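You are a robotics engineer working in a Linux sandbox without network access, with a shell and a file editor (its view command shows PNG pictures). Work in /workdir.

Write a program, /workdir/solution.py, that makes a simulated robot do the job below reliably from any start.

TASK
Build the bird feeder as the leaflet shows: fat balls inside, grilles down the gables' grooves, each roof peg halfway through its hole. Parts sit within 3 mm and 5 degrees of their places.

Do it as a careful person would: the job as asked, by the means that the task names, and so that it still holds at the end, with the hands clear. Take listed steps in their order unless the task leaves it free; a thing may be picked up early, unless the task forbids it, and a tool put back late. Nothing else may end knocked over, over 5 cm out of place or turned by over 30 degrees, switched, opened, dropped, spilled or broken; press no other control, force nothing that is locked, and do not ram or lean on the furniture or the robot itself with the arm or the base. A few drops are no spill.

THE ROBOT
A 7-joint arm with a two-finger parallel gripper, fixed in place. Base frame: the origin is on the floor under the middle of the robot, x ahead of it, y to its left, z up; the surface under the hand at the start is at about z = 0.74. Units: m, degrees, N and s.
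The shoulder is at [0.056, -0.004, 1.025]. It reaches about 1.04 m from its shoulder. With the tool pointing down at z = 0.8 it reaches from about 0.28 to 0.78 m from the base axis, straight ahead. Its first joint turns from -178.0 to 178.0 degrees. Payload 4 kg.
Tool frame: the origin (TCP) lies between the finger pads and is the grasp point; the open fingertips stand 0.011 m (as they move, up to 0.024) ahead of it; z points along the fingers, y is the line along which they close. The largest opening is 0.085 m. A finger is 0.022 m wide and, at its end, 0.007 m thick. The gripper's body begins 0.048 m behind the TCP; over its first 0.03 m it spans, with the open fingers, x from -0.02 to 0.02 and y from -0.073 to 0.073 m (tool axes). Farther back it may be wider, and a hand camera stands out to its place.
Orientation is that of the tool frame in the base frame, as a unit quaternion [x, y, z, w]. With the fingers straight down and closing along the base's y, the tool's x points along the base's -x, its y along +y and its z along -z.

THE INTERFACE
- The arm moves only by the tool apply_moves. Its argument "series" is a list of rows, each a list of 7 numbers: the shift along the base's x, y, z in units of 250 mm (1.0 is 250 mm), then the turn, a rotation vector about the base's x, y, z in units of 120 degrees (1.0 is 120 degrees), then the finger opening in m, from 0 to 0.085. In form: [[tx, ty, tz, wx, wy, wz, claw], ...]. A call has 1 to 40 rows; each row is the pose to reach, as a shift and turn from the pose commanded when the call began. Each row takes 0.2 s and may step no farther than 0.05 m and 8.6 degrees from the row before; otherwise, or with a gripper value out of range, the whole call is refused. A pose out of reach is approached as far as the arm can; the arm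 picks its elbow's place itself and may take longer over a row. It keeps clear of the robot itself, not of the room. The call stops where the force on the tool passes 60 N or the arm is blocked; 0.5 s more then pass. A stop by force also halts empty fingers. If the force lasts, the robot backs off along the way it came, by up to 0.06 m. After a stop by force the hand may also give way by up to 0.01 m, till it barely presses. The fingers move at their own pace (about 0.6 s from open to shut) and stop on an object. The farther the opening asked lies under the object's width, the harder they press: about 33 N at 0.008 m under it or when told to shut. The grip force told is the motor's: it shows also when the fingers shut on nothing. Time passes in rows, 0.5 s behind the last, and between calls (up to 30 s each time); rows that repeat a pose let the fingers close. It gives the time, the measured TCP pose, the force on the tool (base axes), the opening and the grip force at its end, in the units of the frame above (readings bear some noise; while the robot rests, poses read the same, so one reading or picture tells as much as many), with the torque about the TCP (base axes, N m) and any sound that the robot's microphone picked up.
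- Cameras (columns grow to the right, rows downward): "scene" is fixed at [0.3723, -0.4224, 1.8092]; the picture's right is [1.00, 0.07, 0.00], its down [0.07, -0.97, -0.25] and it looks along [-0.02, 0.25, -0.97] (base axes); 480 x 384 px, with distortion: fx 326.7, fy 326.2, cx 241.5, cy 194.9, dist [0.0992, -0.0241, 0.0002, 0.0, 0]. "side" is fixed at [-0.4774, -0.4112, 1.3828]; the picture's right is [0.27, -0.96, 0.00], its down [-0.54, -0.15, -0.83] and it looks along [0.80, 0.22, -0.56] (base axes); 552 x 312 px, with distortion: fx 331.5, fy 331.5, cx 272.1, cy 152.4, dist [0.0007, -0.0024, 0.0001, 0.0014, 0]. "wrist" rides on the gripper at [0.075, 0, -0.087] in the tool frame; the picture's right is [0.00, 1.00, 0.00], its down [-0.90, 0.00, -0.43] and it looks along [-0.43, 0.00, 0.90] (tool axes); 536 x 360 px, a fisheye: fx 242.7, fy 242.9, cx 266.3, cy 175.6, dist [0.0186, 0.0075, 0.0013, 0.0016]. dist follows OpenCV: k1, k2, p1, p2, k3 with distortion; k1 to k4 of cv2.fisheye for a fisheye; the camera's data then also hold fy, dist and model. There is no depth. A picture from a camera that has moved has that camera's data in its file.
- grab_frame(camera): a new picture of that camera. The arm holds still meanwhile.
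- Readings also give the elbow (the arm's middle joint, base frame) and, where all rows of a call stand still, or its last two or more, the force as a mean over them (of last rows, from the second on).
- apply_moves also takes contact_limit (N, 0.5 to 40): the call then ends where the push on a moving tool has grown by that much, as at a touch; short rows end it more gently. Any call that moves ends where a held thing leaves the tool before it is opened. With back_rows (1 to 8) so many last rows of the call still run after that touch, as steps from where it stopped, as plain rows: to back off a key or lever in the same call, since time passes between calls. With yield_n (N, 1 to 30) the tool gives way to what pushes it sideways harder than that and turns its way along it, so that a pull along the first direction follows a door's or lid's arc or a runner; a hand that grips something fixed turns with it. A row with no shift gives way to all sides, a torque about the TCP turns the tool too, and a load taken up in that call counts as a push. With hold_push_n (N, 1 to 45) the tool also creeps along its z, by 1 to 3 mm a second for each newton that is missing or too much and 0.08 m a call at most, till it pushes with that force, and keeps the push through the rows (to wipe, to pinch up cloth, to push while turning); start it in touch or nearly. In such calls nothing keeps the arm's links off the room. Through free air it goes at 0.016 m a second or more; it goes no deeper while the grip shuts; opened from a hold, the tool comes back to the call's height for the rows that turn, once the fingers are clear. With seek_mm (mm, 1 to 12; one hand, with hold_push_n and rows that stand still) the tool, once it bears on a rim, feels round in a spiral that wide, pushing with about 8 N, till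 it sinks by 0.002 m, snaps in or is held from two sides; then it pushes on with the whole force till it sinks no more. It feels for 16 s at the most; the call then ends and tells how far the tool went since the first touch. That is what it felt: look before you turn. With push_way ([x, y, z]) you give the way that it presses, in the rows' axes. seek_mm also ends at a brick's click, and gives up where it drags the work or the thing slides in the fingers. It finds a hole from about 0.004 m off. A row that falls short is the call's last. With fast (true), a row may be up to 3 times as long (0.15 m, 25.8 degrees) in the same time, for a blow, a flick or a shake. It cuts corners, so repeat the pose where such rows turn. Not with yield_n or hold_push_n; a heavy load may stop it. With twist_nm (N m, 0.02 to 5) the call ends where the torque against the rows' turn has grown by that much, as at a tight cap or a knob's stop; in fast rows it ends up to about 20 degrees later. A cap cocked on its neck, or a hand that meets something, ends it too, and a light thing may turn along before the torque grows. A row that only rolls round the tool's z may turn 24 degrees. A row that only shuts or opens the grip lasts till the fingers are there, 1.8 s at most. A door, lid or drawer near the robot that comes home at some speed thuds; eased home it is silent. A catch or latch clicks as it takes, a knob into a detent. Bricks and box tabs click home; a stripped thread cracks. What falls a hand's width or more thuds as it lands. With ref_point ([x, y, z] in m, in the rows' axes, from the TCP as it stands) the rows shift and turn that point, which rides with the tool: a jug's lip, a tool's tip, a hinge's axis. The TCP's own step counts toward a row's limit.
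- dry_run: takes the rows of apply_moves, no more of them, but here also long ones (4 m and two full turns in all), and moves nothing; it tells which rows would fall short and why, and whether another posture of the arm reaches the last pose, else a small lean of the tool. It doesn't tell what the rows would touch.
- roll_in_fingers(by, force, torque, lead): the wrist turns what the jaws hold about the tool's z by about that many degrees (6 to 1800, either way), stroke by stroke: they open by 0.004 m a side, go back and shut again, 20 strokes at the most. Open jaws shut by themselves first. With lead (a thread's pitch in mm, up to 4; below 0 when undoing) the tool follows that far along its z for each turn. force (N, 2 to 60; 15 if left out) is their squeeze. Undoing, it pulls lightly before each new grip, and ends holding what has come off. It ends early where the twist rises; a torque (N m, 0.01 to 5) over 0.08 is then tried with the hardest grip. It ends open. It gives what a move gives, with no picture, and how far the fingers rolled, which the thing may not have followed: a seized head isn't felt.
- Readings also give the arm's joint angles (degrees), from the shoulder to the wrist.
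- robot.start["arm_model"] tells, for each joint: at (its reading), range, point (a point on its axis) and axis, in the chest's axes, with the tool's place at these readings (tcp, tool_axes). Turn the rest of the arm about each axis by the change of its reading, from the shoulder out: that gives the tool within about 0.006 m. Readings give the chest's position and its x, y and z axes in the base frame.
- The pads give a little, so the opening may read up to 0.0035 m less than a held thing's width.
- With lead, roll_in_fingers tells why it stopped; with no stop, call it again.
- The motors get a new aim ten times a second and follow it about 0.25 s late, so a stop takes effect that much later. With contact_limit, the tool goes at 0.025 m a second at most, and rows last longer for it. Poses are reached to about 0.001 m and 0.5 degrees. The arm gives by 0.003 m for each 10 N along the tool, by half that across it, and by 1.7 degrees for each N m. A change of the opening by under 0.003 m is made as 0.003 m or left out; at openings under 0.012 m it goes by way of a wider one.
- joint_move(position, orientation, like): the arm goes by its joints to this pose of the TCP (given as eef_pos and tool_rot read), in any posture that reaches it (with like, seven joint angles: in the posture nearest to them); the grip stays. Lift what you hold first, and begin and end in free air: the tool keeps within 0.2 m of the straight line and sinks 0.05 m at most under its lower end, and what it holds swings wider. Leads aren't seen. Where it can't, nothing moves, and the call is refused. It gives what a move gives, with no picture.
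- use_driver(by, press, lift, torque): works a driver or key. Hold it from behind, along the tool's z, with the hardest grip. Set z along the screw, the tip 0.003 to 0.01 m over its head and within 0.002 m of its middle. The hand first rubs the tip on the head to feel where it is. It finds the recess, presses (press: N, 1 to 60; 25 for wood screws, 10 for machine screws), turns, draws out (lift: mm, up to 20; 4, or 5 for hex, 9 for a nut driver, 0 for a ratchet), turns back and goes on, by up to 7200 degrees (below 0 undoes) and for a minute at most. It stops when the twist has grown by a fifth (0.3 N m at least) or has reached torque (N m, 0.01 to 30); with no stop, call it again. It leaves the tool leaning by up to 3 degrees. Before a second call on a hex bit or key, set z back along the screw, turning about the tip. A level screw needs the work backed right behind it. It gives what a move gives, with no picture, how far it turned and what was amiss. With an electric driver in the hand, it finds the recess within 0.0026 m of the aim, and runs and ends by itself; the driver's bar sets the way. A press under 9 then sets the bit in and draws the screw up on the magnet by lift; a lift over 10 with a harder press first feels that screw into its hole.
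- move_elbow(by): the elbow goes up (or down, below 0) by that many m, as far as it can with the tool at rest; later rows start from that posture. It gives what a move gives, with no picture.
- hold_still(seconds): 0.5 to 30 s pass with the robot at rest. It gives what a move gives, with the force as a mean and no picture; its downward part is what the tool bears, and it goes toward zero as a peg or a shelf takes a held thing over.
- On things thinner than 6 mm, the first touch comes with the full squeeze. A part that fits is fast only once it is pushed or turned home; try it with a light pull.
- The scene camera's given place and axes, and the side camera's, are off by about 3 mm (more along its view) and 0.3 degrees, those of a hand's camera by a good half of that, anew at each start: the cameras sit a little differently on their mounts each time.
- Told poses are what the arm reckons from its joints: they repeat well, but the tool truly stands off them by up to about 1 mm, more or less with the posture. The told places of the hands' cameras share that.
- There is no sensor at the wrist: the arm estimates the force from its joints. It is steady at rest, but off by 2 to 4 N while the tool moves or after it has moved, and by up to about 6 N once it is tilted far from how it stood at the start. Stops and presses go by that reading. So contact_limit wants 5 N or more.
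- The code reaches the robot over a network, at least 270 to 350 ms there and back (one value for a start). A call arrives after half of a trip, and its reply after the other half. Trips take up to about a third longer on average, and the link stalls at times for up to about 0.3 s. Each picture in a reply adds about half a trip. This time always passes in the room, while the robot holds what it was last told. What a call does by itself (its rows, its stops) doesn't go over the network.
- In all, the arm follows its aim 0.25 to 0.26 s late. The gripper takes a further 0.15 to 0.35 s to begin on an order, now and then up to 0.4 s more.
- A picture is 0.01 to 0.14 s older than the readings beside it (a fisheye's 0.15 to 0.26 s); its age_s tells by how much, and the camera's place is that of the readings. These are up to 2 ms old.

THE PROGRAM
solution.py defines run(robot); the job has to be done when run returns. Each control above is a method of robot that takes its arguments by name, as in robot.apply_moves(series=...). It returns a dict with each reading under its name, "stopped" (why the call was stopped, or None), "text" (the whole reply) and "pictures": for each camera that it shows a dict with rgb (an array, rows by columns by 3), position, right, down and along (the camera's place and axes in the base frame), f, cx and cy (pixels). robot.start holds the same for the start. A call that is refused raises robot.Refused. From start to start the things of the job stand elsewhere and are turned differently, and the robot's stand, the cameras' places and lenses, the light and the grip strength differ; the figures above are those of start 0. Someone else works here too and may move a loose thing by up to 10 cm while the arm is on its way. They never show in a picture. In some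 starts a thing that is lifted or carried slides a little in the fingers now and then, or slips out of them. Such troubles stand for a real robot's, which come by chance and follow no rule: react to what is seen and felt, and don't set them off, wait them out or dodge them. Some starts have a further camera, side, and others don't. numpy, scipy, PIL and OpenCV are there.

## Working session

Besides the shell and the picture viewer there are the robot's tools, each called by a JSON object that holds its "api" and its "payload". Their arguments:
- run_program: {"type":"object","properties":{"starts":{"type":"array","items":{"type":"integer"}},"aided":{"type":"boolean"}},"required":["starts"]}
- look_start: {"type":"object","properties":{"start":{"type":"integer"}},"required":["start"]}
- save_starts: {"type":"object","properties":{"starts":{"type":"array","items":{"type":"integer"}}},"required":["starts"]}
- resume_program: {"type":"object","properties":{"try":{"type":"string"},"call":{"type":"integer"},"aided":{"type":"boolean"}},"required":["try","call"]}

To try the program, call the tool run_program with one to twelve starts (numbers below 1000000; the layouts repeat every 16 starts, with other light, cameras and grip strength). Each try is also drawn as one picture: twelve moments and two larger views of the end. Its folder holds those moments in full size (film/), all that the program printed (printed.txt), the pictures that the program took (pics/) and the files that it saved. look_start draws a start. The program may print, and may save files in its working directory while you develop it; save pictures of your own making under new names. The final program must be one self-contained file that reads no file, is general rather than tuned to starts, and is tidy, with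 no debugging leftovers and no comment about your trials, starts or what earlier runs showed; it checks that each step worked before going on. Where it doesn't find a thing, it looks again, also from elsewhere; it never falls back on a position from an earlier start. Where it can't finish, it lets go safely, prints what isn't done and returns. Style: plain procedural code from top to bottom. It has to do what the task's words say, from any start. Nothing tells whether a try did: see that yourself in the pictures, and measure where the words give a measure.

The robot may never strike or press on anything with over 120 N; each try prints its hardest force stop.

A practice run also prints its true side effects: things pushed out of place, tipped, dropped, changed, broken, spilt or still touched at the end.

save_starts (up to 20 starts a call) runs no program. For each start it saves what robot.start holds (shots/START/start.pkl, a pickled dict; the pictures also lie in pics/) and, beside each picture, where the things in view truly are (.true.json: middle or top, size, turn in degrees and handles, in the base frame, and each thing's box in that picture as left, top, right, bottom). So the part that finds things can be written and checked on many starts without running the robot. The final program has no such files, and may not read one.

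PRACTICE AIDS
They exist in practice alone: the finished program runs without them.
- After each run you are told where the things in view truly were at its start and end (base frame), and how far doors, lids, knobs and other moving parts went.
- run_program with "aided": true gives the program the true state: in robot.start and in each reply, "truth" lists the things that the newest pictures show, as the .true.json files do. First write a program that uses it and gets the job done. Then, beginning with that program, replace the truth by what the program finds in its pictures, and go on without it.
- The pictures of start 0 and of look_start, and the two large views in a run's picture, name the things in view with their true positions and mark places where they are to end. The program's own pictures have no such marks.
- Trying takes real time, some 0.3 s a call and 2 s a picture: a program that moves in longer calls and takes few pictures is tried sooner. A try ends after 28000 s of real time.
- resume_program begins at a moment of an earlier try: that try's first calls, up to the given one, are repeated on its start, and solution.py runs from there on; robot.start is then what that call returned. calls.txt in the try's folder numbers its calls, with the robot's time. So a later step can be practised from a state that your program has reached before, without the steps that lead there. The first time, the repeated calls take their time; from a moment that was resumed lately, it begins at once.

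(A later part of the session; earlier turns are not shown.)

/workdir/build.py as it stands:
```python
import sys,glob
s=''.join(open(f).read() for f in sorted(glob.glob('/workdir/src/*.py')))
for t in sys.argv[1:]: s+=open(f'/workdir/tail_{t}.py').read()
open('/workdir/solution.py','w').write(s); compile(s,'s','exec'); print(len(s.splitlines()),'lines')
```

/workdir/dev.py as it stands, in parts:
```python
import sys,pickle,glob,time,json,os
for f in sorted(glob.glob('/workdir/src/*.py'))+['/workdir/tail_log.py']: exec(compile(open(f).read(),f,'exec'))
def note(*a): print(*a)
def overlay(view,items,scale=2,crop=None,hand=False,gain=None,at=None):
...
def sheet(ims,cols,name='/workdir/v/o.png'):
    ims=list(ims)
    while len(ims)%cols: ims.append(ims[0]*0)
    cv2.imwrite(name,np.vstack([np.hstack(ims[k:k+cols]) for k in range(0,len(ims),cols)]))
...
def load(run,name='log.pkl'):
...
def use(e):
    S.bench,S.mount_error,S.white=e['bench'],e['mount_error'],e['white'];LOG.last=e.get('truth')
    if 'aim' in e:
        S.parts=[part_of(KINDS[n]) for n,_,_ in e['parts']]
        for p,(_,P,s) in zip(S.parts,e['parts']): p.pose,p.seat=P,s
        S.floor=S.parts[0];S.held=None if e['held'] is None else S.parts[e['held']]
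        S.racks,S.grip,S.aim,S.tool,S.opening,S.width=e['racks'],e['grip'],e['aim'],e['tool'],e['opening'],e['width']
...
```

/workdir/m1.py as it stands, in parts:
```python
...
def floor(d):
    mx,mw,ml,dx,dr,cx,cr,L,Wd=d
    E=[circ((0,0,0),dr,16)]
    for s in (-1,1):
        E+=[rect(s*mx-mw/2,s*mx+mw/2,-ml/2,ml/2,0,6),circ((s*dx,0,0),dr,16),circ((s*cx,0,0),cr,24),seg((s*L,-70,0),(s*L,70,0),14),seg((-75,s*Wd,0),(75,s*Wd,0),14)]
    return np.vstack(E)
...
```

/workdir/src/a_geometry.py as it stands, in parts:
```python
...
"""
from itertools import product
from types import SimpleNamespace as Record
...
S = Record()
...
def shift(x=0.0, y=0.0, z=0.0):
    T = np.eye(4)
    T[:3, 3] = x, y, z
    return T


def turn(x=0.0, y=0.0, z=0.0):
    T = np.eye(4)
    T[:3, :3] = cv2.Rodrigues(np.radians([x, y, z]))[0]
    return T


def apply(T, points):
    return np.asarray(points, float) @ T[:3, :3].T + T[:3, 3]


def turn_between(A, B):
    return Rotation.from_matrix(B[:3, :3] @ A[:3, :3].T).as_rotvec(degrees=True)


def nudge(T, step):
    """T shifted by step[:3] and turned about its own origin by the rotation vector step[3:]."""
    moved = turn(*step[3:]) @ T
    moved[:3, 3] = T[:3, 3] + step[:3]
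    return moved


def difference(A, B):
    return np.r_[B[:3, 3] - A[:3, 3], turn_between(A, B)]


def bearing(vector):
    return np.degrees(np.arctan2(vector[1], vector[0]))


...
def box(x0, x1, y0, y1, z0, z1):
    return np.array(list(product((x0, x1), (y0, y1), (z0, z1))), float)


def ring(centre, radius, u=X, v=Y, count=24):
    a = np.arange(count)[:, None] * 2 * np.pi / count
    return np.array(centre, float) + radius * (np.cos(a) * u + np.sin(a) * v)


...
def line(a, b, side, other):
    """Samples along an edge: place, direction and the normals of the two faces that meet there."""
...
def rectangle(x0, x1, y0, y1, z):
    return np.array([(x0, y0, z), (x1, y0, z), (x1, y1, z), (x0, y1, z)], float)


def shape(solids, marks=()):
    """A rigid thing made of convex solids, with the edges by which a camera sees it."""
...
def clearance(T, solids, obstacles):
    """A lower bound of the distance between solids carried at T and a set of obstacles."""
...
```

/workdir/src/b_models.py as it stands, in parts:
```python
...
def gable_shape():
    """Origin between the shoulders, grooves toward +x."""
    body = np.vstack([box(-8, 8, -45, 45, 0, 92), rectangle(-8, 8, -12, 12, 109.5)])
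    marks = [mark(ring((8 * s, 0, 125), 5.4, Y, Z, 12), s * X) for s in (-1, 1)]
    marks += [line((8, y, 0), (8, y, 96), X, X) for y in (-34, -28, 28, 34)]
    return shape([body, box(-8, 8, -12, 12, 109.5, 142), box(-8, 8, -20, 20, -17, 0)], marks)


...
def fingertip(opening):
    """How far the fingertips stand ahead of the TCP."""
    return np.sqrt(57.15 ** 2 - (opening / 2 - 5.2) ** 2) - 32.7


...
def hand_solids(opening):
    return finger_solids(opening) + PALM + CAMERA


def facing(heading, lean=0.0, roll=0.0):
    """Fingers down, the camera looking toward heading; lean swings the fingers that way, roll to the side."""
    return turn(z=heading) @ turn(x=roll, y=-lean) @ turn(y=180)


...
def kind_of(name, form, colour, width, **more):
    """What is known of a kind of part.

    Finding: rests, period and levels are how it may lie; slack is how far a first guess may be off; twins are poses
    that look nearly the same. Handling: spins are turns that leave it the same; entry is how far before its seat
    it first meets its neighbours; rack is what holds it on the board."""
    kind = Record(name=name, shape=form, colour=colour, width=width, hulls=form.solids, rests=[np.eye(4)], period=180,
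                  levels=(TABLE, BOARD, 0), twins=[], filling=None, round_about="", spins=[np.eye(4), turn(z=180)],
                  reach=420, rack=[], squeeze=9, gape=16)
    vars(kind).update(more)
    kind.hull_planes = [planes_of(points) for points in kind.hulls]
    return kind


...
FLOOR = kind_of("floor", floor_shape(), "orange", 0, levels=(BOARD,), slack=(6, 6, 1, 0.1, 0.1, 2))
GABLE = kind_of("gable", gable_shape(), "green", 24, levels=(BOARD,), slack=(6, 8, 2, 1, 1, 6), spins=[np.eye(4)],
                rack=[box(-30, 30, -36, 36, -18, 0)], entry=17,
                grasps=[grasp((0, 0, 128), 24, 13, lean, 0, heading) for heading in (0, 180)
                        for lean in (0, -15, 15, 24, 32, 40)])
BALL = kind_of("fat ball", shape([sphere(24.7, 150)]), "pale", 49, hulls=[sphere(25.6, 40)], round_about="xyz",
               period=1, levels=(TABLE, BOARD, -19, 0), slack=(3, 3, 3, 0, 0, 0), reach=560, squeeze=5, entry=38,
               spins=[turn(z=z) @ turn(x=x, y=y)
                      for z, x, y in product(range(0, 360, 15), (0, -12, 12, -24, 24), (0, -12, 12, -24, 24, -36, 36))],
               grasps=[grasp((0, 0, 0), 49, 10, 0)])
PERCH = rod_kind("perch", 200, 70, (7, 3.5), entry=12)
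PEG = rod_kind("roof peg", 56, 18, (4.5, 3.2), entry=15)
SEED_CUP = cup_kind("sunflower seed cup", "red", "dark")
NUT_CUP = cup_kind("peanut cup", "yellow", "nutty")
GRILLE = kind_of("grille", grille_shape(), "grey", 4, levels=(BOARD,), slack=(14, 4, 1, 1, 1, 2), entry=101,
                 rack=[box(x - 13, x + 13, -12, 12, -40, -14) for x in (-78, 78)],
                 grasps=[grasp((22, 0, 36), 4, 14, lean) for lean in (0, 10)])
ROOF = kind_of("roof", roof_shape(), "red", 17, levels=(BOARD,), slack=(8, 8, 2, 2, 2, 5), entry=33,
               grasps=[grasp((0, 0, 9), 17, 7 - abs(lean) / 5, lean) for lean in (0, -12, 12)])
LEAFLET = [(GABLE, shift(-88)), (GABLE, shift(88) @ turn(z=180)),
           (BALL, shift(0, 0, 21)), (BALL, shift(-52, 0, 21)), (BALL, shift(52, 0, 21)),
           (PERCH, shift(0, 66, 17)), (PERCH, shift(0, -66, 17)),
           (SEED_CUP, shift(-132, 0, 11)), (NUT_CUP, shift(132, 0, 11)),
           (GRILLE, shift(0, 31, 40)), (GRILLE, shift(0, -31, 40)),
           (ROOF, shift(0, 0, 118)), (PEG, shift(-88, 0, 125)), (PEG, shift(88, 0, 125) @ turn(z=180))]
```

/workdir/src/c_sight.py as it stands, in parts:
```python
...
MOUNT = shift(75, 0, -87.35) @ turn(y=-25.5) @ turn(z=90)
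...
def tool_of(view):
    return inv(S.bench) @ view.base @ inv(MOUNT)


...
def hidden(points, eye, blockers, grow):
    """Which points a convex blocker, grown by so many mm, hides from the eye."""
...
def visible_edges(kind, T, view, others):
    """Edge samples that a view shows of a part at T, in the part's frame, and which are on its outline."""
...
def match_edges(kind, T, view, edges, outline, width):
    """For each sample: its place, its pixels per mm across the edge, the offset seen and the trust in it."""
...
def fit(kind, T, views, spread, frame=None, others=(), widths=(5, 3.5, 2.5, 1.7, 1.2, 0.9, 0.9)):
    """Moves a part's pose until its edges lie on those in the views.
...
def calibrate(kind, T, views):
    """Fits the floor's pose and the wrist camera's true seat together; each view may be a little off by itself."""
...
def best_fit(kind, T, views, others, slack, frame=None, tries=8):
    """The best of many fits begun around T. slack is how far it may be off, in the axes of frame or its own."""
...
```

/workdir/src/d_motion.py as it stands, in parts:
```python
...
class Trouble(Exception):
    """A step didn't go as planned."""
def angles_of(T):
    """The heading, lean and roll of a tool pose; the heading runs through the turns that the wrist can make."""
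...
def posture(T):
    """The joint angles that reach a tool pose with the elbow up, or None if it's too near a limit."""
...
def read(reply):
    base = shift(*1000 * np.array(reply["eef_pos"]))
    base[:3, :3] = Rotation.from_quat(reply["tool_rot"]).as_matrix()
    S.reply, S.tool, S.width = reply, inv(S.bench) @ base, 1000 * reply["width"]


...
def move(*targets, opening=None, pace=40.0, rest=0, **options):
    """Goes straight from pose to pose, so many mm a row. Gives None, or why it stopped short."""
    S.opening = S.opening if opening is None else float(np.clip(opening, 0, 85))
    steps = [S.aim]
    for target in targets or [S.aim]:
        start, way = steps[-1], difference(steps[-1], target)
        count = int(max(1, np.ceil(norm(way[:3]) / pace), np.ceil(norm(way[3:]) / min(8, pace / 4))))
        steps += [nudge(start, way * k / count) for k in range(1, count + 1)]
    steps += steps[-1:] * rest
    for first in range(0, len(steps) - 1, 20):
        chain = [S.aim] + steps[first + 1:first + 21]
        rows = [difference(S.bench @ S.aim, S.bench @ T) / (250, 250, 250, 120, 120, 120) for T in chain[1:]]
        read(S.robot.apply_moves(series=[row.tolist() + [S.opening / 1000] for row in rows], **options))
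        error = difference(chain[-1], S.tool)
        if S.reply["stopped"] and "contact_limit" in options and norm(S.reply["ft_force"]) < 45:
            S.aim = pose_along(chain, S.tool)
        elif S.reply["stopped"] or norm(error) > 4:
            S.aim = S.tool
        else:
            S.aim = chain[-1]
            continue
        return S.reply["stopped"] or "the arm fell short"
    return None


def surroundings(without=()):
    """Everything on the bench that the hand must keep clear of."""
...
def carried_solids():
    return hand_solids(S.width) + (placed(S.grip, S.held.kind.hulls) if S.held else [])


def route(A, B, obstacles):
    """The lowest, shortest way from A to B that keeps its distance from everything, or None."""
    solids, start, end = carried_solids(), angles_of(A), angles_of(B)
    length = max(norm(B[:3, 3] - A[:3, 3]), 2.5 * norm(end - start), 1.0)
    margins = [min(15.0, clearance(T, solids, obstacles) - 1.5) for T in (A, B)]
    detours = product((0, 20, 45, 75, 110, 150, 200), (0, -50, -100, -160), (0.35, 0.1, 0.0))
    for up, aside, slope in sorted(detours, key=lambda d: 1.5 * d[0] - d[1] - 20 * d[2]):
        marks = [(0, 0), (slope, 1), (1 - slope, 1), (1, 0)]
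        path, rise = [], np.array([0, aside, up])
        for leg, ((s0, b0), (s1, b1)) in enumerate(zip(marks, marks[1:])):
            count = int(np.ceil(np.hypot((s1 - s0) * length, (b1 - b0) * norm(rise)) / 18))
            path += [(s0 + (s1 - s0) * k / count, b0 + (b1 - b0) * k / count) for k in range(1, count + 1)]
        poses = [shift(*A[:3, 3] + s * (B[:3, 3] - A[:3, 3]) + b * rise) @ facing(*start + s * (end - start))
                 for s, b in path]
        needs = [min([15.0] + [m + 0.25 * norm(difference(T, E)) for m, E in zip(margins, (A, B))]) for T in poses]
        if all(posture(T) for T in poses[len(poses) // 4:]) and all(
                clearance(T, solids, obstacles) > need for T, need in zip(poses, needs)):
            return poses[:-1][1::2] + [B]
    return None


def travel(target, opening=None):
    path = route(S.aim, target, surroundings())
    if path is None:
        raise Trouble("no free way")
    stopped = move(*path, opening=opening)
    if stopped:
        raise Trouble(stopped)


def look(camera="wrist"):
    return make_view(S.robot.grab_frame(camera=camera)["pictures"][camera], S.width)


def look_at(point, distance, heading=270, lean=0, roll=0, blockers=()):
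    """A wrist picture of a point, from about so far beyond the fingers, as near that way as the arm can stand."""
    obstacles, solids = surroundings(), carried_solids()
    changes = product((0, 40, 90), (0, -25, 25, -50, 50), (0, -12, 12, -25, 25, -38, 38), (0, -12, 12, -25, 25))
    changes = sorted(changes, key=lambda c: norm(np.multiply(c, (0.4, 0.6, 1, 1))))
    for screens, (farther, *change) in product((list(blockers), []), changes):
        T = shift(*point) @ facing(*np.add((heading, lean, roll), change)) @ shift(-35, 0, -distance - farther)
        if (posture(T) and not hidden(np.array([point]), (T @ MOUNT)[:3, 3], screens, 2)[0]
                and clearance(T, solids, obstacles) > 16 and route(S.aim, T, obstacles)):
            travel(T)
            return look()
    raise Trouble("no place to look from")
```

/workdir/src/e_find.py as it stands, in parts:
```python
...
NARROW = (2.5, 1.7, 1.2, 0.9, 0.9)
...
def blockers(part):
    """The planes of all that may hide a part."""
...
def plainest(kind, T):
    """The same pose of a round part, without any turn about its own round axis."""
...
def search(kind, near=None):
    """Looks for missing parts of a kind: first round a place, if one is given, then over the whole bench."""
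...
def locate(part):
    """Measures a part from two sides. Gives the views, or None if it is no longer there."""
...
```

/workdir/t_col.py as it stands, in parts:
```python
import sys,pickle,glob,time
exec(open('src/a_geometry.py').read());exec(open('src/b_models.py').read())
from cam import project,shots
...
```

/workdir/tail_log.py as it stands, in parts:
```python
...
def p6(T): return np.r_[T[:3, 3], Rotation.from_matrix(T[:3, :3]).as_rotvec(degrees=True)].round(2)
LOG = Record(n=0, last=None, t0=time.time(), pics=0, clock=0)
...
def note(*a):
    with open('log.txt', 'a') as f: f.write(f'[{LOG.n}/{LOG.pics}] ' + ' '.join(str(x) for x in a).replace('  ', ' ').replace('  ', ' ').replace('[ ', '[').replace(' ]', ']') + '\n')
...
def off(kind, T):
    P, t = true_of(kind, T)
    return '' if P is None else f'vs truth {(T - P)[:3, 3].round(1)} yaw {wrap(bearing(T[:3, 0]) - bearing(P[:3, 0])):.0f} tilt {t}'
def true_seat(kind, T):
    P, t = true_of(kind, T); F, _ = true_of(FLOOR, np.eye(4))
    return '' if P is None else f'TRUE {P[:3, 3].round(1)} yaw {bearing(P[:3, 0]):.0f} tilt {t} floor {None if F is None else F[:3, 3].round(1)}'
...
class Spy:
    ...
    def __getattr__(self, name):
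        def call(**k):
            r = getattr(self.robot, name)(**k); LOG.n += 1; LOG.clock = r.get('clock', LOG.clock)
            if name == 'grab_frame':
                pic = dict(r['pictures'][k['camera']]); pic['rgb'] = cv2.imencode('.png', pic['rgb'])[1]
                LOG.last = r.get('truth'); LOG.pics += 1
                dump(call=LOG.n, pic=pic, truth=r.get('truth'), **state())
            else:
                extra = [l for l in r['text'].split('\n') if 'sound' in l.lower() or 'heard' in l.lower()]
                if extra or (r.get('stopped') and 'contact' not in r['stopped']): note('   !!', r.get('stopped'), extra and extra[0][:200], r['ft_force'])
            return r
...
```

```bash
cd /workdir; python - <<'E'
s=open('src/b_models.py').read()
s=s.replace("""    body = np.vstack([box(-8, 8, -45, 45, 0, 92), rectangle(-8, 8, -12, 12, 109.5)])
""","""    body = np.vstack([box(-7.9, 7.9, -44.7, 44.7, 0, 91.9), rectangle(-7.9, 7.9, -12, 12, 109.4)])
    crown = np.vstack([box(-7.9, 7.9, -11.7, 11.7, 109.4, 140), rectangle(-7.9, 7.9, -9.7, 9.7, 142)])
""").replace("shape([body, box(-8, 8, -12, 12, 109.5, 142), box(-8, 8, -20, 20, -17, 0)], marks)","shape([body, crown, box(-7.9, 7.9, -19.8, 19.8, -17, 0)], marks)")
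open('src/b_models.py','w').write(s)
s=open('src/d_motion.py').read()
s=s.replace('''        if S.reply["stopped"] and "contact_limit" in options''','''        if S.reply["stopped"] and "contact_limit" in options''')
open('src/d_motion.py','w').write(s)
E
cat > src/f_handle.py <<'E'


# ---------------------------------------------------------------- taking and fitting parts

GRIP_SPREAD = (1.0, 0.7, 1.0, 0.25, 1.2, 0.3)
PECKS = [(0, 0)] * 4 + [point[:2] for radius, count in ((0.6, 8), (0, 4), (1.2, 12)) for point in ring(0, radius, count=count)]


def standing_gables():
    gables = [part for part in S.parts if part.kind is GABLE and part.seat is not None]
    return sorted(gables, key=lambda gable: gable.seat[0, 3])


def seat_pose(kind, seat):
    """Where a seat is now: on the floor, between the gables or in one of them."""
    gables = standing_gables()
    if kind is PEG:
        gable = gables[int(seat[0, 3] > 0)]
        return gable.pose @ inv(gable.seat) @ seat
    if kind in (GRILLE, ROOF):
        height = 100 if kind is GRILLE else 142
        left, right = (apply(inv(S.floor.pose) @ gable.pose, height * Z) for gable in gables)
        return S.floor.pose @ shift(*(left + right) / 2 - height * Z) @ turn(z=bearing(right - left)) @ seat
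    return S.floor.pose @ seat


def way_in(kind, seat):
    """For the last stretch: where the hand leaves the part, the way it goes there and where it waits before."""
    pose = seat_pose(kind, seat)
    if kind is PEG:
        return pose @ shift(-21), pose[:3, 0], pose @ shift(-44, 0, 22)
    way = -S.floor.pose[:3, 2]
    return pose, way, shift(-0.35 * seat[0, 3] if kind is BALL else 0, 0, kind.entry + 24) @ pose


def tilt_of(T):
    return np.degrees(np.arccos(np.clip(-T[2, 2], -1, 1)))


def best_spin(kind, pose, hold, opening, lifts, obstacles, extra=lambda T: 0):
    """Of the equal ways to lay a hold on a part, the handiest one that keeps clear: its cost and its spin."""
    solids, best = hand_solids(opening), (np.inf, None)
    tools = [pose @ spin @ hold for spin in kind.spins]
    options = [(0.35 * tilt_of(T) + 0.02 * abs(angles_of(T)[0] - 270), T, spin)
               for T, spin in zip(tools, kind.spins) if tilt_of(T) < 62 and posture(T)]
    for cost, T, spin in sorted(options, key=lambda option: option[0]):
        if cost > best[0]:
            break
        path = [T, T @ shift(z=-20), T @ shift(z=-45)] + [shift(*lift) @ T for lift in lifts]
        gap = clearance(T, solids, obstacles)
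        if gap > 1 and all(posture(P) and posture(shift(y=8) @ P) for P in path):
            gap = min([gap] + [clearance(P, solids, obstacles) for P in path[1:]])
            cost += 3 * max(0, 7 - gap) + extra(T)
            if gap > 1 and cost < best[0]:
                best = cost, spin
    return best


def best_landing(part, seat, hold, obstacles):
    """The cost and spin of the handiest way to seat a part with this hold."""
    kind = part.kind
    end, way, wait = way_in(kind, seat)
    lifts = [(wait - end)[:3, 3], -(kind.entry + 5) * way, -0.5 * kind.entry * way]
    return best_spin(kind, end, hold, kind.width + 7, lifts, obstacles)


def plan_grasp(part, seat, views):
    """The handiest grasp that both takes a part and sets it on a seat, or None."""
    kind, obstacles, plans = part.kind, surroundings([part]), []
    for hold in kind.grasps:
        leave, last = best_landing(part, seat, hold.tool, obstacles)
        for gape in (kind.gape, kind.gape / 2) if last is not None else ():
            take, spin = best_spin(kind, part.pose, hold.tool, kind.width + gape, [35 * Z], obstacles)
            if spin is not None:
                plans.append(Record(cost=hold.cost + take + leave + 1.5 * (kind.gape - gape), hold=hold.tool,
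                                    spin=spin, opening=kind.width + gape))
    return min(plans, key=lambda plan: plan.cost, default=None)


def holding():
    return abs(S.width - S.held.kind.width) < 5 and S.width > 1.2 and S.reply["finger_force"] > 3


def take(part, plan):
    """Grips a part as planned and lifts it clear."""
    kind, others = part.kind, blockers(part)
    travel(part.pose @ plan.spin @ plan.hold @ shift(z=-45), plan.opening)
    pose, support = fit(kind, part.pose, [look()], (0.7, 0.7, 0.5, 0.2, 0.2, 0.4), None, others, NARROW)
    note('last look', difference(part.pose, pose), round(support, 2), off(kind, pose))
    if support < 0.3:
        raise Trouble(f"the {kind.name} has moved")
    tool = pose @ plan.spin @ plan.hold
    if move(tool, pace=5, contact_limit=8) and norm((S.tool - tool)[:3, 3]) > 2.5:
        move(S.aim @ shift(z=-45), pace=10)
        raise Trouble(f"the hand met something on its way to the {kind.name}")
    move(opening=kind.width - kind.squeeze)
    move(rest=1)
    S.held, S.grip, S.grip_taken, part.pose = part, inv(plan.hold), inv(plan.hold), pose @ plan.spin
    note('gripped', round(S.width, 1), S.reply['finger_force'], difference(S.tool, tool))
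    if not holding():
        let_go(plan.opening)
        raise Trouble(f"the fingers missed the {kind.name}")
    rise, part.seat = 35 + (kind.entry if part.seat is not None else 0), None
    stopped = move(shift(z=rise) @ S.aim, pace=6)
    if stopped:
        raise Trouble(stopped)


def let_go(opening):
    """Opens the fingers and draws them off the part."""
    move(opening=opening)
    move(rest=1)
    S.held = None
    move(S.aim @ shift(z=-20), S.aim @ shift(z=-45), pace=8)


def check_grip(view):
    """Measures how the held part sits in the fingers now."""
    kind, tool, others = S.held.kind, tool_of(view), blockers(S.held)
    free = np.array([1, 1, 1] + [axis not in kind.round_about or kind.round_about != "xyz" for axis in "xyz"])
    pose, support = fit(kind, tool @ S.grip_taken, [view], free * GRIP_SPREAD + 0.01, tool, others, NARROW)
    slid, better = best_fit(kind, tool @ S.grip, [view], others, free * (5, 0.5, 5, 0.4, 6, 0.4), tool, tries=6)
    note('grip', difference(S.grip_taken, inv(tool) @ pose), round(support, 2), difference(S.grip_taken, inv(tool) @ slid), round(better, 2), off(kind, pose))
    if better > 1.15 * support + 0.03:
        pose, support, S.grip_taken = slid, better, inv(tool) @ slid
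    if not holding() or support < 0.25:
        raise Trouble(f"the {kind.name} isn't in the fingers as it was")
    S.grip = inv(tool) @ pose


def check_site(views):
    """Measures the floor and the standing gables afresh; what is fitted already goes along with the floor."""
    pose, support = fit(FLOOR, S.floor.pose, views, (1.5, 1.5, 0.3, 0.04, 0.04, 0.5), None, blockers(S.floor))
    note('site', difference(S.floor.pose, pose), round(support, 2))
    if support < 0.3:
        raise Trouble("the floor has moved")
    S.floor.pose = pose
    for part in S.parts:
        if part.seat is not None:
            part.pose = pose @ part.seat
    for gable in standing_gables():
        pose, support = fit(GABLE, gable.pose, views, (0.6, 0.6, 0.4, 0.05, 0.15, 0.4), gable.pose, blockers(gable), NARROW)
        note('   gable', difference(gable.pose, pose), round(support, 2))
        if support > 0.3:
            gable.pose = pose


def line_up(target, tip, way):
    """Brings the tool to a pose so closely that the tip, given in the tool's frame, is on its line."""
    stopped = move(target, pace=3, contact_limit=8)
    for _ in range(4):
        miss, twist = apply(target, tip) - apply(S.tool, tip), turn_between(S.tool, target) @ way
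        miss, twist = miss - (miss @ way) * way, twist * (abs(twist) > 0.15) * (S.held.kind in (PERCH, GRILLE, ROOF))
        if stopped or (norm(miss) < 0.35 and not twist):
            break
        stopped = move(nudge(S.aim, 0.7 * np.r_[miss, twist * way]))
    return stopped


def put(part, seat):
    """Carries the held part to its seat, feels it in and lets go."""
    kind, obstacles = part.kind, surroundings()
    spin = best_landing(part, seat, inv(S.grip), obstacles)[1]
    if spin is None:
        raise Trouble(f"the {kind.name} can't be fitted as it is held")
    travel(way_in(kind, seat)[2] @ spin @ inv(S.grip))
    for attempt, (u, v) in enumerate([(0, 0)] + PECKS):
        if attempt == 0 or attempt % 4 == 1:
            view = look()
            check_grip(view)
            check_site([view])
        end, way, _ = way_in(kind, seat)
        tool = end @ (shift(0, u, v) if kind is PEG else shift(u, v)) @ spin @ inv(S.grip)
        if attempt == 0:
            move(shift(*-(kind.entry + 5) * way) @ tool, pace=5, contact_limit=8)
            continue
        tip = apply(S.grip @ inv(spin), kind.tip)
        stopped = line_up(shift(*-(kind.entry + 1.5) * way) @ tool, tip, way)
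        note('   lined', apply(inv(end) @ S.tool, tip) - kind.tip, turn_between(tool, S.tool))
        for until, pace, limit in ((kind.entry - 6, 1, 6), (4, 3, 9), (0 if kind is PEG else -5, 1, 6)):
            left = (tool - S.tool)[:3, 3] @ way
            if not stopped and left > until + 1:
                stopped = move(shift(*(left - until) * way) @ S.aim, pace=pace, contact_limit=limit)
        left = (tool - S.tool)[:3, 3] @ way
        note('put', attempt, round(left, 2), apply(inv(end) @ S.tool, tip) - kind.tip, turn_between(tool, S.tool), S.reply['ft_force'], bool(stopped))
        if not holding():
            raise Trouble(f"the {kind.name} left the fingers")
        if left < min(3, 0.5 * kind.entry):
            part.pose, part.seat = plainest(kind, S.tool @ S.grip), seat
            let_go(kind.width + 7)
            return
        move(shift(*-(kind.entry + 3 - left) * way) @ S.aim, pace=4)
    raise Trouble(f"the {kind.name} doesn't go in")


def misfit(part):
    """How far a part is off its seat, in mm and degrees."""
    seat = S.floor.pose @ part.seat
    twins = [np.eye(4)] + [turn(z=180)] * (part.kind is not GABLE)
    angle = min(norm(turn_between(plainest(part.kind, seat @ twin), part.pose)) for twin in twins)
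    return norm((seat - part.pose)[:3, 3]), angle


def push_peg(part):
    """Pushes a started peg on with the shut fingers until it is halfway through its hole."""
    end = seat_pose(PEG, part.seat)
    tools = [end @ shift(-28 - 11, 0, fingertip(0) - 6) @ facing(heading) for heading in (0, 180)]
    tool = min(tools, key=lambda T: norm(turn_between(T, S.aim)))
    way = end[:3, 0]
    start = shift(*-28 * way) @ tool
    move(shift(z=30) @ start, opening=0, pace=15, rest=3)
    stopped = move(start, pace=5, contact_limit=8) or move(tool, pace=1.5, contact_limit=9)
    note('pushed', difference(S.tool, tool), S.reply['ft_force'], bool(stopped))
    part.pose = plainest(PEG, shift(*(S.tool - tool)[:3, 3] @ way * way) @ end)
    move(shift(*-8 * way) @ S.aim, shift(*45 * Z - 8 * way) @ S.aim, pace=8)


def fit_one(kind, seat):
    """Fetches a loose part of a kind and fits it to a seat."""
    loose = [part for part in S.parts if part.kind is kind and part.seat is None]
    if all(part.pose is None for part in loose):
        search(kind)
    known = [part for part in loose if part.pose is not None]
    part = min(known, key=lambda part: norm((part.pose - seat)[:2, 3]))
    views = locate(part)
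    if views is None:
        near, part.pose = part.pose[:3, 3], None
        search(kind, near)
        return False
    plan = plan_grasp(part, seat, views)
    if plan is None:
        raise Trouble(f"no way to grip the {kind.name}")
    note('plan', round(plan.cost, 1), angles_of(part.pose @ plan.spin @ plan.hold), plan.opening)
    take(part, plan)
    put(part, seat)
    if kind is PEG:
        push_peg(part)
    view, pose = look(), part.pose
    check_site([view])
    pose, support = fit(kind, pose, [view], (2, 2, 1, 1.5, 1.5, 1.5), None, blockers(part), NARROW)
    part.pose = plainest(kind, pose)
    note('FITTED', kind.name, np.round(misfit(part), 1), round(support, 2), p6(inv(S.floor.pose) @ part.pose), true_seat(kind, part.pose))
    return True
E
python - <<'E'
s=open('/workdir/src/b_models.py').read()
s=s.replace("reach=420, rack=[], squeeze=9, gape=16)","reach=420, rack=[], squeeze=9, gape=16, tip=np.zeros(3))")
s=s.replace("rack=[box(-30, 30, -36, 36, -18, 0)], entry=17,","rack=[box(-30, 30, -36, 36, -18, 0)], entry=17, tip=-17 * Z,")
s=s.replace("(4.5, 3.2), entry=15)","(4.5, 3.2), entry=15, tip=28 * X)")
s=s.replace("slack=(14, 4, 1, 1, 1, 2), entry=101,","slack=(14, 4, 1, 1, 1, 2), entry=101, tip=-40 * Z,")
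open('/workdir/src/b_models.py','w').write(s)
s=open('/workdir/tail_log.py').read()
s=s.replace("'contact' not in r['stopped']","'as much as was asked' not in r['stopped']")
open('/workdir/tail_log.py','w').write(s)
E
python build.py log
```

```text
1206 lines
```

{"api": "run_program", "payload": {"starts": [0], "aided": true}}

```text
start 0: the program ran to its end; ended at 260 s after 129 calls; force stops 0; side effects: none; picture: runs/011_start0/film.png
truly, at the start (base frame, m): green gable middle [0.651, -0.12, 0.832], turned -135.0 degrees; wire grille middle [0.565, -0.071, 0.792], turned -135.0 degrees; short roof peg middle [0.242, -0.246, 0.767], turned -135.0 degrees; long perch middle [0.357, -0.131, 0.767], turned -135.0 degrees; sunflower seed cup middle [0.675, -0.054, 0.767], turned -81.0 degrees; green gable middle [0.601, -0.17, 0.832], turned 45.0 degrees; wire grille middle [0.526, -0.033, 0.792], turned -135.0 degrees; short roof peg middle [0.21, -0.214, 0.767], turned -135.0 degrees; long perch middle [0.325, -0.099, 0.767], turned -135.0 degrees; peanut cup middle [0.4, 0.03, 0.767], turned 1.0 degrees; fat ball middle [0.152, -0.279, 0.781], turned -135.0 degrees; fat ball middle [0.063, -0.31, 0.776], turned 135.0 degrees; fat ball middle [-0.01, -0.402, 0.776], turned 77.0 degrees; red feeder roof middle [0.194, -0.477, 0.78], turned -45.0 degrees; joinery board middle [0.357, -0.251, 0.759], turned -135.0 degrees; feeder floor middle [0.396, -0.29, 0.776], turned -135.0 degrees
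truly, at the end (base frame, m): green gable middle [0.334, -0.352, 0.838], turned -135.0 degrees; wire grille middle [0.565, -0.071, 0.792], turned -135.0 degrees; short roof peg middle [0.242, -0.246, 0.767], turned -135.0 degrees; long perch middle [0.357, -0.131, 0.767], turned -135.0 degrees; sunflower seed cup middle [0.675, -0.054, 0.767], turned -81.0 degrees; green gable middle [0.458, -0.228, 0.838], turned 45.0 degrees; wire grille middle [0.526, -0.033, 0.792], turned -135.0 degrees; short roof peg middle [0.21, -0.214, 0.767], turned -135.0 degrees; long perch middle [0.325, -0.099, 0.767], turned -135.0 degrees; peanut cup middle [0.4, 0.03, 0.767], turned 1.0 degrees; fat ball middle [0.396, -0.29, 0.797], turned -135.0 degrees; fat ball middle [0.063, -0.31, 0.776], turned 135.0 degrees; fat ball middle [-0.01, -0.402, 0.776], turned 77.0 degrees; red feeder roof middle [0.194, -0.477, 0.78], turned -45.0 degrees; feeder floor middle [0.396, -0.29, 0.776], turned -135.0 degrees; joinery board middle [0.357, -0.251, 0.759], turned -135.0 degrees
n locate
    views = [look_at(middle_of(part), distance, *side, blockers=others) for side in sides]
             ~~~~~~~^^^^^^^^^^^^^^^^^^^^^^^^^^^^^^^^^^^^^^^^^^^^^^^^^^^
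  File "solution.py", line 754, in look_at
    raise Trouble("no place to look from")
<run_path>.Trouble: no place to look from
```

```bash
cd /workdir; grep -v candidate runs/011_start0/log.txt | grep -v ' found\| site\| gable \[\|lined\|last look\|gripped' | cut -c1-150 | head -120
```

```text
[3/1] floor [0.18 -1.37 2.17 0.01 -0.02 0.33] 0.7810413556070671
[27/13] calibrated [-1.09 0.72 -0.14 0.01 -0. -0.38] [-0.19 -1.16 2.23 0.01 -0.23 0.35]
[32/15] grooves [0.06 0.71]
[32/15] plan 3.6 [359.64 0.02 -0.15] 40
[40/17] grip [0.04 -0.73 0.36 0.01 -0.07 0.14] 0.58 [0.02 -0.84 0.4 0.11 -0.06 0.16] 0.59 vs truth [0.5 -1.4 -0.1] yaw -180 tilt 0
[42/18] grip [0.2 -0.76 0.35 0.02 0.05 0.13] 0.53 [0.17 -0.6 0.43 -0.07 0.07 0.33] 0.54 vs truth [0.5 -1.4 -0.2] yaw -180 tilt 0
[48/18] put 1 16.98 [0.01 -0.06 16.98] [-0.03 0.06 0.14] [-1.4, 0.4, 0.2] True
[53/18] put 2 17.08 [0.15 0.37 17.08] [-0.03 0.06 0.14] [-1.6, 0.7, 0.1] True
[58/18] put 3 16.98 [0.01 0.08 16.98] [-0.03 0.06 0.14] [-1.4, 1.0, 0.5] True
[61/18] put 4 16.78 [0.09 0.03 16.78] [-0.08 -0.05 0.14] [-2.0, 1.6, 0.9] True
[63/19] grip [0.26 -0.83 0.35 0.05 0.06 0.15] 0.54 [0.24 -0.72 0.47 -0.02 0.1 0.42] 0.55 vs truth [0.7 -1.3 0.] yaw -180 tilt 0
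[71/19] put 5 -0.15 [1.52 -0.15 -0.14] [-0.11 -0.03 0.12] [-0.7, 0.5, 1.1] True
[80/22] grooves [0.34 0.04]
[80/22] plan 3.6 [359.77 -0.01 -0.04] 40
[89/24] grip [-0.9 -0.33 -0.37 -0.12 -0.09 0.09] 0.56 [-0.89 -0.21 -0.36 -0.22 -0.07 0.21] 0.56 vs truth [1. -1.5 -0.3] yaw -179 tilt 0
[91/25] grip [-0.76 -0.45 -0.22 -0.05 -0.01 0.11] 0.51 [-0.72 -0.31 -0.11 -0.16 0.06 0.29] 0.52 vs truth [0.7 -1.6 -0.1] yaw -179 tilt 0
[99/25] put 1 -0.01 [-0.23 -0.72 -0.01] [-0.07 0.05 0.14] [-0.1, -0.2, 1.0] True
[103/26] ===== fat ball [0. 0. 21.] call 103 real 217 cpu 49 clock 209.7
[107/28] located fat ball [162.06 -180.09 5.37 -0.  0.  0.] 0.69 0.65 vs truth [-0.8 -0.9 0.4] yaw 0 tilt 0
[107/28] plan 0.0 [270. -0. 0.] 65
[115/30] grip [-0.61 -0.58 0.72 0. -0. -0.] 0.54 [-0.79 -0.59 0.96 0. -0. -0.] 0.54 vs truth [-1.1 -2.3 -0.2] yaw 90 tilt 1
[117/31] grip [-0.4 -0.63 0.55 0. -0. -0.] 0.46 [-0.67 -0.76 0.86 0. -0. -0.] 0.46 vs truth [-0.7 -1.8 0.1] yaw 90 tilt 1
[125/31] put 1 -0.8 [-0.21 -0.41 -0.8] [0.05 0.16 0.07] [-1.3, 0.4, 1.1] True
[129/32] FITTED fat ball [0.1 0.] 0.75 [0.01 0.04 20.94 -0.02 0.01 0.29] TRUE [-0.9 2.1 21.] yaw -0 tilt 1 floor [-0.9 2.1 0.]
[129/32] ===== fat ball [-52. 0. 21.] call 129 real 262 cpu 50 clock 259.0
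[129/32] Traceback (most recent call last):
 File "solution.py", line 1203, in run
 try: real_run(Spy(robot))
   ~~~~~~~~^^^^^^^^^^^^
 File "solution.py", line 1155, in run
 if fit_one(kind, seat):
  ~~~~~~~^^^^^^^^^^^^
 File "solution.py", line 1122, in fit_one
 views = locate(part)
 File "solution.py", line 889, in locate
 views = [look_at(middle_of(part), distance, *side, blockers=others) for side in sides]
    ~~~~~~~^^^^^^^^^^^^^^^^^^^^^^^^^^^^^^^^^^^^^^^^^^^^^^^^^^^
 File "solution.py", line 754, in look_at
 raise Trouble("no place to look from")
<run_path>.Trouble: no place to look from

[129/32] END real 610 cpu 398 clock 259.0
```

```bash
cd /workdir; grep -v candidate runs/011_start0/log.txt | sed -n '/===== gable/,/===== fat/p' | grep 'site\|gable \[\|lined\|FITT' | cut -c1-150; cat > t1.py <<'E'
exec(open('dev.py').read())
L=load('011_start0');ims=[]
for i,x in ((18,-88),(24,88)):
    e=L[i];use(e);v=e['view']
    G=fit(GABLE,S.tool@S.grip,[v],GRIP_SPREAD,tool_of(v),[],NARROW)[0];F=fit(FLOOR,S.floor.pose,[v],(1.5,1.5,.3,.04,.04,.5),None,blockers(S.floor))[0]
    ims.append(overlay(v,[(GABLE,G),(FLOOR,F,blockers(S.floor))],7,crop=(1300,420),at=(x-10,0,8),gain=2.2))
sheet(ims,1)
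E
python t1.py
```

```text
[27/13] ===== gable [-88. 0. 0.] call 27 real 80 cpu 46 clock 56.3
[32/15] located gable [-229.77 62.27 -5.73 -0.03 0.24 179.64] 0.48 0.48 vs truth [0.6 -1.3 0.8] yaw -0 tilt 0
[40/17] site [0.18 -0.16 -0. -0. -0. -0.07] 0.71
[42/18] site [0.06 0.04 -0.01 -0. -0. 0.02] 0.67
[47/18]  lined [0.15 -0.34 18.78] [-0.03 0.06 0.14]
[52/18]  lined [0.15 0.22 18.38] [-0.03 0.06 0.14]
[57/18]  lined [0.15 0.22 18.58] [-0.03 0.06 0.14]
[60/18]  lined [0.23 -0.11 17.98] [-0.08 -0.05 0.14]
[63/19] site [0.19 -0.04 0.13 -0. -0.01 0.] 0.67
[68/19]  lined [0.74 -0.38 18.56] [-0.06 0.08 0.12]
[75/20] site [-0.06 0.04 0.01 -0. -0. -0.02] 0.72
[75/20]  gable [0.7 0.08 -0.13 -0. 0.06 -0.04] 0.66
[75/20] FITTED gable [1.2 0.1] 0.7 [-87.06 -0. -0.74 -0.06 0.11 -0.03] TRUE [-88.6 2.6 -0.5] yaw 180 tilt 0 floor [-0.9 2.1 0.]
[75/20] ===== gable [88. 0. 0.] call 75 real 165 cpu 47 clock 156.7
[80/22] located gable [-299.9 62.63 -5.99 0.02 0.06 179.77] 0.53 0.61 vs truth [1.1 -1.3 0.5] yaw -180 tilt 0
[89/24] site [0.19 -0.04 -0.05 0. 0. 0.1] 0.74
[89/24]  gable [0. 0. 0. 0. 0. 0.] 0.0
[91/25] site [0.24 -0.19 0.04 -0. -0. 0.05] 0.7
[91/25]  gable [0. 0. 0. 0. 0. 0.] 0.0
[96/25]  lined [-0.66 -0.16 18.49] [-0.07 0.05 0.14]
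[103/26] site [-0.16 0.02 -0.06 0. 0. -0.01] 0.71
[103/26]  gable [0. 0. 0. 0. 0. 0.] 0.0
[103/26]  gable [0.24 0.4 -0.07 -0.01 0.05 -0.11] 0.48
[103/26] FITTED gable [0.4 0.4] 0.48 [87.98 0.08 -0.35 0.41 0.32 179.79] TRUE [86.8 1.6 -0.5] yaw -0 tilt 0 floor [-0.9 2.1 0.]
```

View /workdir/v/o.png

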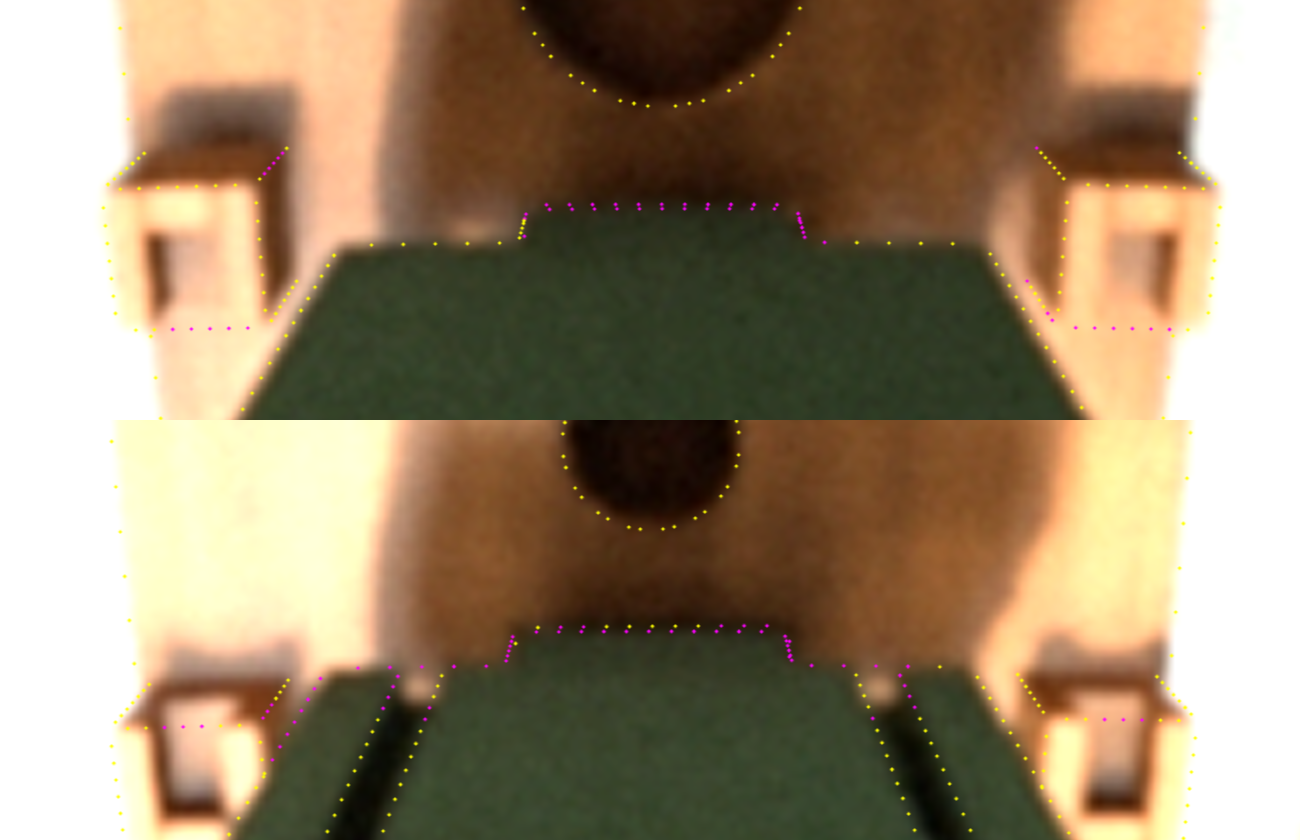

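```bash
cd /workdir; cat > t5.py <<'E'
exec(open('dev.py').read())
from collections import defaultdict
R=defaultdict(list)
for run in '0 101 104 105 106 107 111 113 114 118 119 125'.split():
    L=load('008_start'+run)[:13];use(L[-1]);V=[e['view'] for e in L];F0=calibrate(FLOOR,np.eye(4),V)
    for v in V[8:]+V[:2]:
        F,s=fit(FLOOR,F0,[v],(1,1,.7,.1,.1,.3),widths=NARROW)
        ed,o=visible_edges(FLOOR,F,v,[]);pts,gain,off_,tr=match_edges(FLOOR,F,v,ed,o,1.5)
        for a,gn,f,t in zip(ed,gain,off_,tr):
            if t<.5: continue
            x,y,z=a[:3];g=gn@F[:3,:3];d=f*g/(g@g)
            for c,r in ((132,21),(52,13),(0,13)):
                q=np.array([abs(x)-c,y]) if c else np.array([x,y])
                if abs(norm(q)-r)<.6 and abs(z)<.1:
                    n=np.array([q[0]*(np.sign(x) if c else 1),q[1],0])/norm(q);R[('ring',c)].append((g@n,g@(np.sign(x)*X) if c else 0,f,norm(q)));break
            else:
                ax=int(abs(a[3:6]).argmax());p=abs(a[:3]).round(1);p[2]=round(z);p[ax]=0
                R[('xyz'[ax],*p.tolist())].append((*(g*(np.sign(x),np.sign(y),1)),f))
for k in sorted(R,key=str):
    A=np.array(R[k])
    if len(A)<60: continue
    if k[0]=='ring': print(k,len(A),'dr,dx',np.linalg.lstsq(A[:,:2],A[:,2],rcond=None)[0],A[:,3].mean().round(2))
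    else:
        M=A[:,:3];sol=np.linalg.solve(M.T@M+np.eye(3)*len(A)*.01,M.T@A[:,3]);print(k,len(A),sol,'rms',np.std(A[:,3]-M@sol).round(2))
E
python t5.py
```

```text
('ring', 0) 2682 dr,dx [0.27 0.  ] 12.78
('ring', 132) 5793 dr,dx [ 0.1  -0.12] 20.66
('ring', 52) 4481 dr,dx [ 0.26 -0.02] 12.78
('x', 0.0, 20.5, 0.0) 1579 [ 0.   -0.05  0.1 ] rms 0.38
('x', 0.0, 55.0, 24.0) 1362 [-0.    0.16  0.1 ] rms 0.45
('x', 0.0, 77.0, 24.0) 1468 [-0.    0.01 -0.07] rms 0.32
('x', 0.0, 80.0, -24.0) 371 [-0.   -0.03 -0.03] rms 0.33
('x', 0.0, 80.0, 0.0) 4115 [-0.   -0.15  0.21] rms 0.27
('y', 106.6, 0.0, 24.0) 746 [0.2  0.   0.22] rms 0.48
('y', 160.0, 0.0, 0.0) 2717 [-0.26 -0.    0.27] rms 0.38
('y', 79.5, 0.0, 0.0) 1449 [-0.1   0.    0.16] rms 0.32
('y', 86.0, 0.0, 24.0) 993 [-0.06  0.   -0.15] rms 0.86
('y', 96.5, 0.0, 0.0) 1432 [-0.1  -0.    0.11] rms 0.31
('z', 106.6, 55.0, 0.0) 411 [0.14 0.24 0.  ] rms 0.42
('z', 106.6, 77.0, 0.0) 318 [ 0.06 -0.18  0.  ] rms 0.45
('z', 160.0, 80.0, 0.0) 73 [-0.02 -1.36 -0.  ] rms 0.39
('z', 86.0, 55.0, 0.0) 994 [ 0.24  0.02 -0.  ] rms 0.58
('z', 86.0, 77.0, 0.0) 1064 [0.44 0.18 0.  ] rms 0.59
```

```bash
cd /workdir; python - <<'E'
s=open('src/d_motion.py').read()
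a=s.index('def route(');b=s.index('def travel(')
s=s[:a]+'''def route(A, B, obstacles):
    """The lowest, shortest way from A to B that keeps its distance from everything, or None."""
    solids, start, end = carried_solids(), angles_of(A), angles_of(B)
    length = max(norm(B[:3, 3] - A[:3, 3]), 2.5 * norm(end - start), 1.0)
    first, last = (min(15.0, clearance(T, solids, obstacles) - 1.5) for T in (A, B))
    detours = product((0, 20, 45, 75, 110, 150, 200), (0, -50, -100, -160), (0.35, 0.1, 0.0))
    for up, aside, slope in sorted(detours, key=lambda d: 1.5 * d[0] - d[1] - 20 * d[2]):
        rise = np.array([0, aside, up])
        corners = np.array([(0, 0), (slope, 1), (1 - slope, 1), (1, 0)])
        stations = [(a + (b - a) * k / count, k == count) for a, b in zip(corners, corners[1:])
                    for count in [int(np.ceil(norm((b - a) * (length, norm(rise))) / 18))] for k in range(1, count + 1)]
        path = []
        for k, ((share, lift), corner) in enumerate(stations):
            T = shift(*A[:3, 3] + share * (B - A)[:3, 3] + lift * rise) @ facing(*start + share * (end - start))
            gap = clearance(T, solids, obstacles) if posture(T) or k < len(stations) / 4 else -np.inf
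            if gap < min(15.0, first + 0.25 * share * length, last + 0.25 * (1 - share) * length):
                break
            path += [T] * int(corner or k % 2 or gap < 25) + [T] * int(corner and gap < 25)
        else:
            return path
    return None


'''+s[b:]
a=s.index('    for screens, (farther')
s=s[:a]+'''    poses = (T for screens, (farther, *change) in product((list(blockers), []), changes)
             for T in [shift(*point) @ facing(*np.add((heading, lean, roll), change)) @ shift(-35, 0, -distance - farther)]
             if posture(T) and not hidden(np.array([point]), (T @ MOUNT)[:3, 3], screens, 2)[0]
             and clearance(T, solids, obstacles) > 16)
    for T in islice(poses, 8):
        if route(S.aim, T, obstacles):
            travel(T)
            return look()
    raise Trouble("no place to look from")
'''
open('src/d_motion.py','w').write(s)
s=open('src/a_geometry.py').read()
s=s.replace("from itertools import product","from itertools import islice, product")
open('src/a_geometry.py','w').write(s)
s=open('src/f_handle.py').read()
import re
s=re.sub(r"PECKS = .*\n","PECKS = [0.3 * np.sqrt(k) * np.array([np.cos(2.4 * k), np.sin(2.4 * k)]) for k in range(28)]\n",s)
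open('src/f_handle.py','w').write(s)
E
cat > mkresume.py <<'E'
"""mkresume.py RUN STEP: writes tail_resume.py, which restores the state before leaflet step STEP"""
import sys,pickle,base64,glob
d=sorted(glob.glob(f'runs/{sys.argv[1]}'))[-1];E=[]
with open(d+'/check.pkl','rb') as f:
    while True:
        try: E.append(pickle.load(f))
        except EOFError: break
e=[x for x in E if sum(p[2] is not None for p in x['parts'])==int(sys.argv[2])][0]
open('tail_resume.py','w').write(f'''
import base64
def survey():
    e = pickle.loads(base64.b64decode({base64.b64encode(pickle.dumps(e))!r}))
    S.bench, S.mount_error, S.white, S.racks, S.opening = e['bench'], e['mount_error'], e['white'], e['racks'], e['opening']
    for p, (_, P, s) in zip(S.parts, e['parts']): p.pose, p.seat = P, s
    read(S.robot.hold_still(seconds=0.5)); S.aim = e['aim']; LOG.n = e['call'] + 1
    del LEAFLET[:{sys.argv[2]}]
''')
print(d,'call',e['call'])
E
python mkresume.py 011_start0 3; python build.py log resume; tail -3 runs/011_start0/calls.txt
```

```text
runs/011_start0 call 129
1218 lines
127 256.8 s apply_moves
128 259.0 s apply_moves
129 259.4 s grab_frame
```

{"api": "resume_program", "payload": {"try": "runs/011_start0", "call": 129, "aided": true}}

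```text
start 0: the program ran to its end; ended at 1058 s after 393 calls; force stops 0; side effects: feeder grille is still touched; picture: runs/012_start0/film.png
truly, at the start (base frame, m): green gable middle [0.651, -0.12, 0.832], turned -135.0 degrees; wire grille middle [0.565, -0.071, 0.792], turned -135.0 degrees; short roof peg middle [0.242, -0.246, 0.767], turned -135.0 degrees; long perch middle [0.357, -0.131, 0.767], turned -135.0 degrees; sunflower seed cup middle [0.675, -0.054, 0.767], turned -81.0 degrees; green gable middle [0.601, -0.17, 0.832], turned 45.0 degrees; wire grille middle [0.526, -0.033, 0.792], turned -135.0 degrees; short roof peg middle [0.21, -0.214, 0.767], turned -135.0 degrees; long perch middle [0.325, -0.099, 0.767], turned -135.0 degrees; peanut cup middle [0.4, 0.03, 0.767], turned 1.0 degrees; fat ball middle [0.152, -0.279, 0.781], turned -135.0 degrees; fat ball middle [0.063, -0.31, 0.776], turned 135.0 degrees; fat ball middle [-0.01, -0.402, 0.776], turned 77.0 degrees; red feeder roof middle [0.194, -0.477, 0.78], turned -45.0 degrees; joinery board middle [0.357, -0.251, 0.759], turned -135.0 degrees; feeder floor middle [0.396, -0.29, 0.776], turned -135.0 degrees
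truly, at the end (base frame, m): green gable middle [0.334, -0.353, 0.839], turned -135.0 degrees; wire grille middle [0.418, -0.312, 0.816], turned -135.0 degrees; short roof peg middle [0.242, -0.246, 0.767], turned -135.0 degrees; long perch middle [0.443, -0.337, 0.793], turned -135.0 degrees; sunflower seed cup middle [0.49, -0.197, 0.781], turned 49.0 degrees; green gable middle [0.458, -0.229, 0.838], turned 45.0 degrees; wire grille middle [0.372, -0.272, 0.913], turned -135.0 degrees; short roof peg middle [0.21, -0.214, 0.767], turned -135.0 degrees; long perch middle [0.35, -0.243, 0.793], turned -135.0 degrees; peanut cup middle [0.303, -0.384, 0.781], turned -107.0 degrees; fat ball middle [0.396, -0.29, 0.797], turned -135.0 degrees; fat ball middle [0.433, -0.253, 0.797], turned -152.0 degrees; fat ball middle [0.359, -0.327, 0.797], turned 1.0 degrees; red feeder roof middle [0.194, -0.477, 0.78], turned -45.0 degrees; feeder floor middle [0.396, -0.29, 0.776], turned -135.0 degrees; joinery board middle [0.357, -0.251, 0.759], turned -135.0 degrees
.py", line 1159, in run
    if fit_one(kind, seat):
       ~~~~~~~^^^^^^^^^^^^
  File "solution.py", line 1136, in fit_one
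    put(part, seat)
    ~~~^^^^^^^^^^^^
  File "solution.py", line 1094, in put
    raise Trouble(f"the {kind.name} doesn't go in")
<run_path>.Trouble: the grille doesn't go in
```

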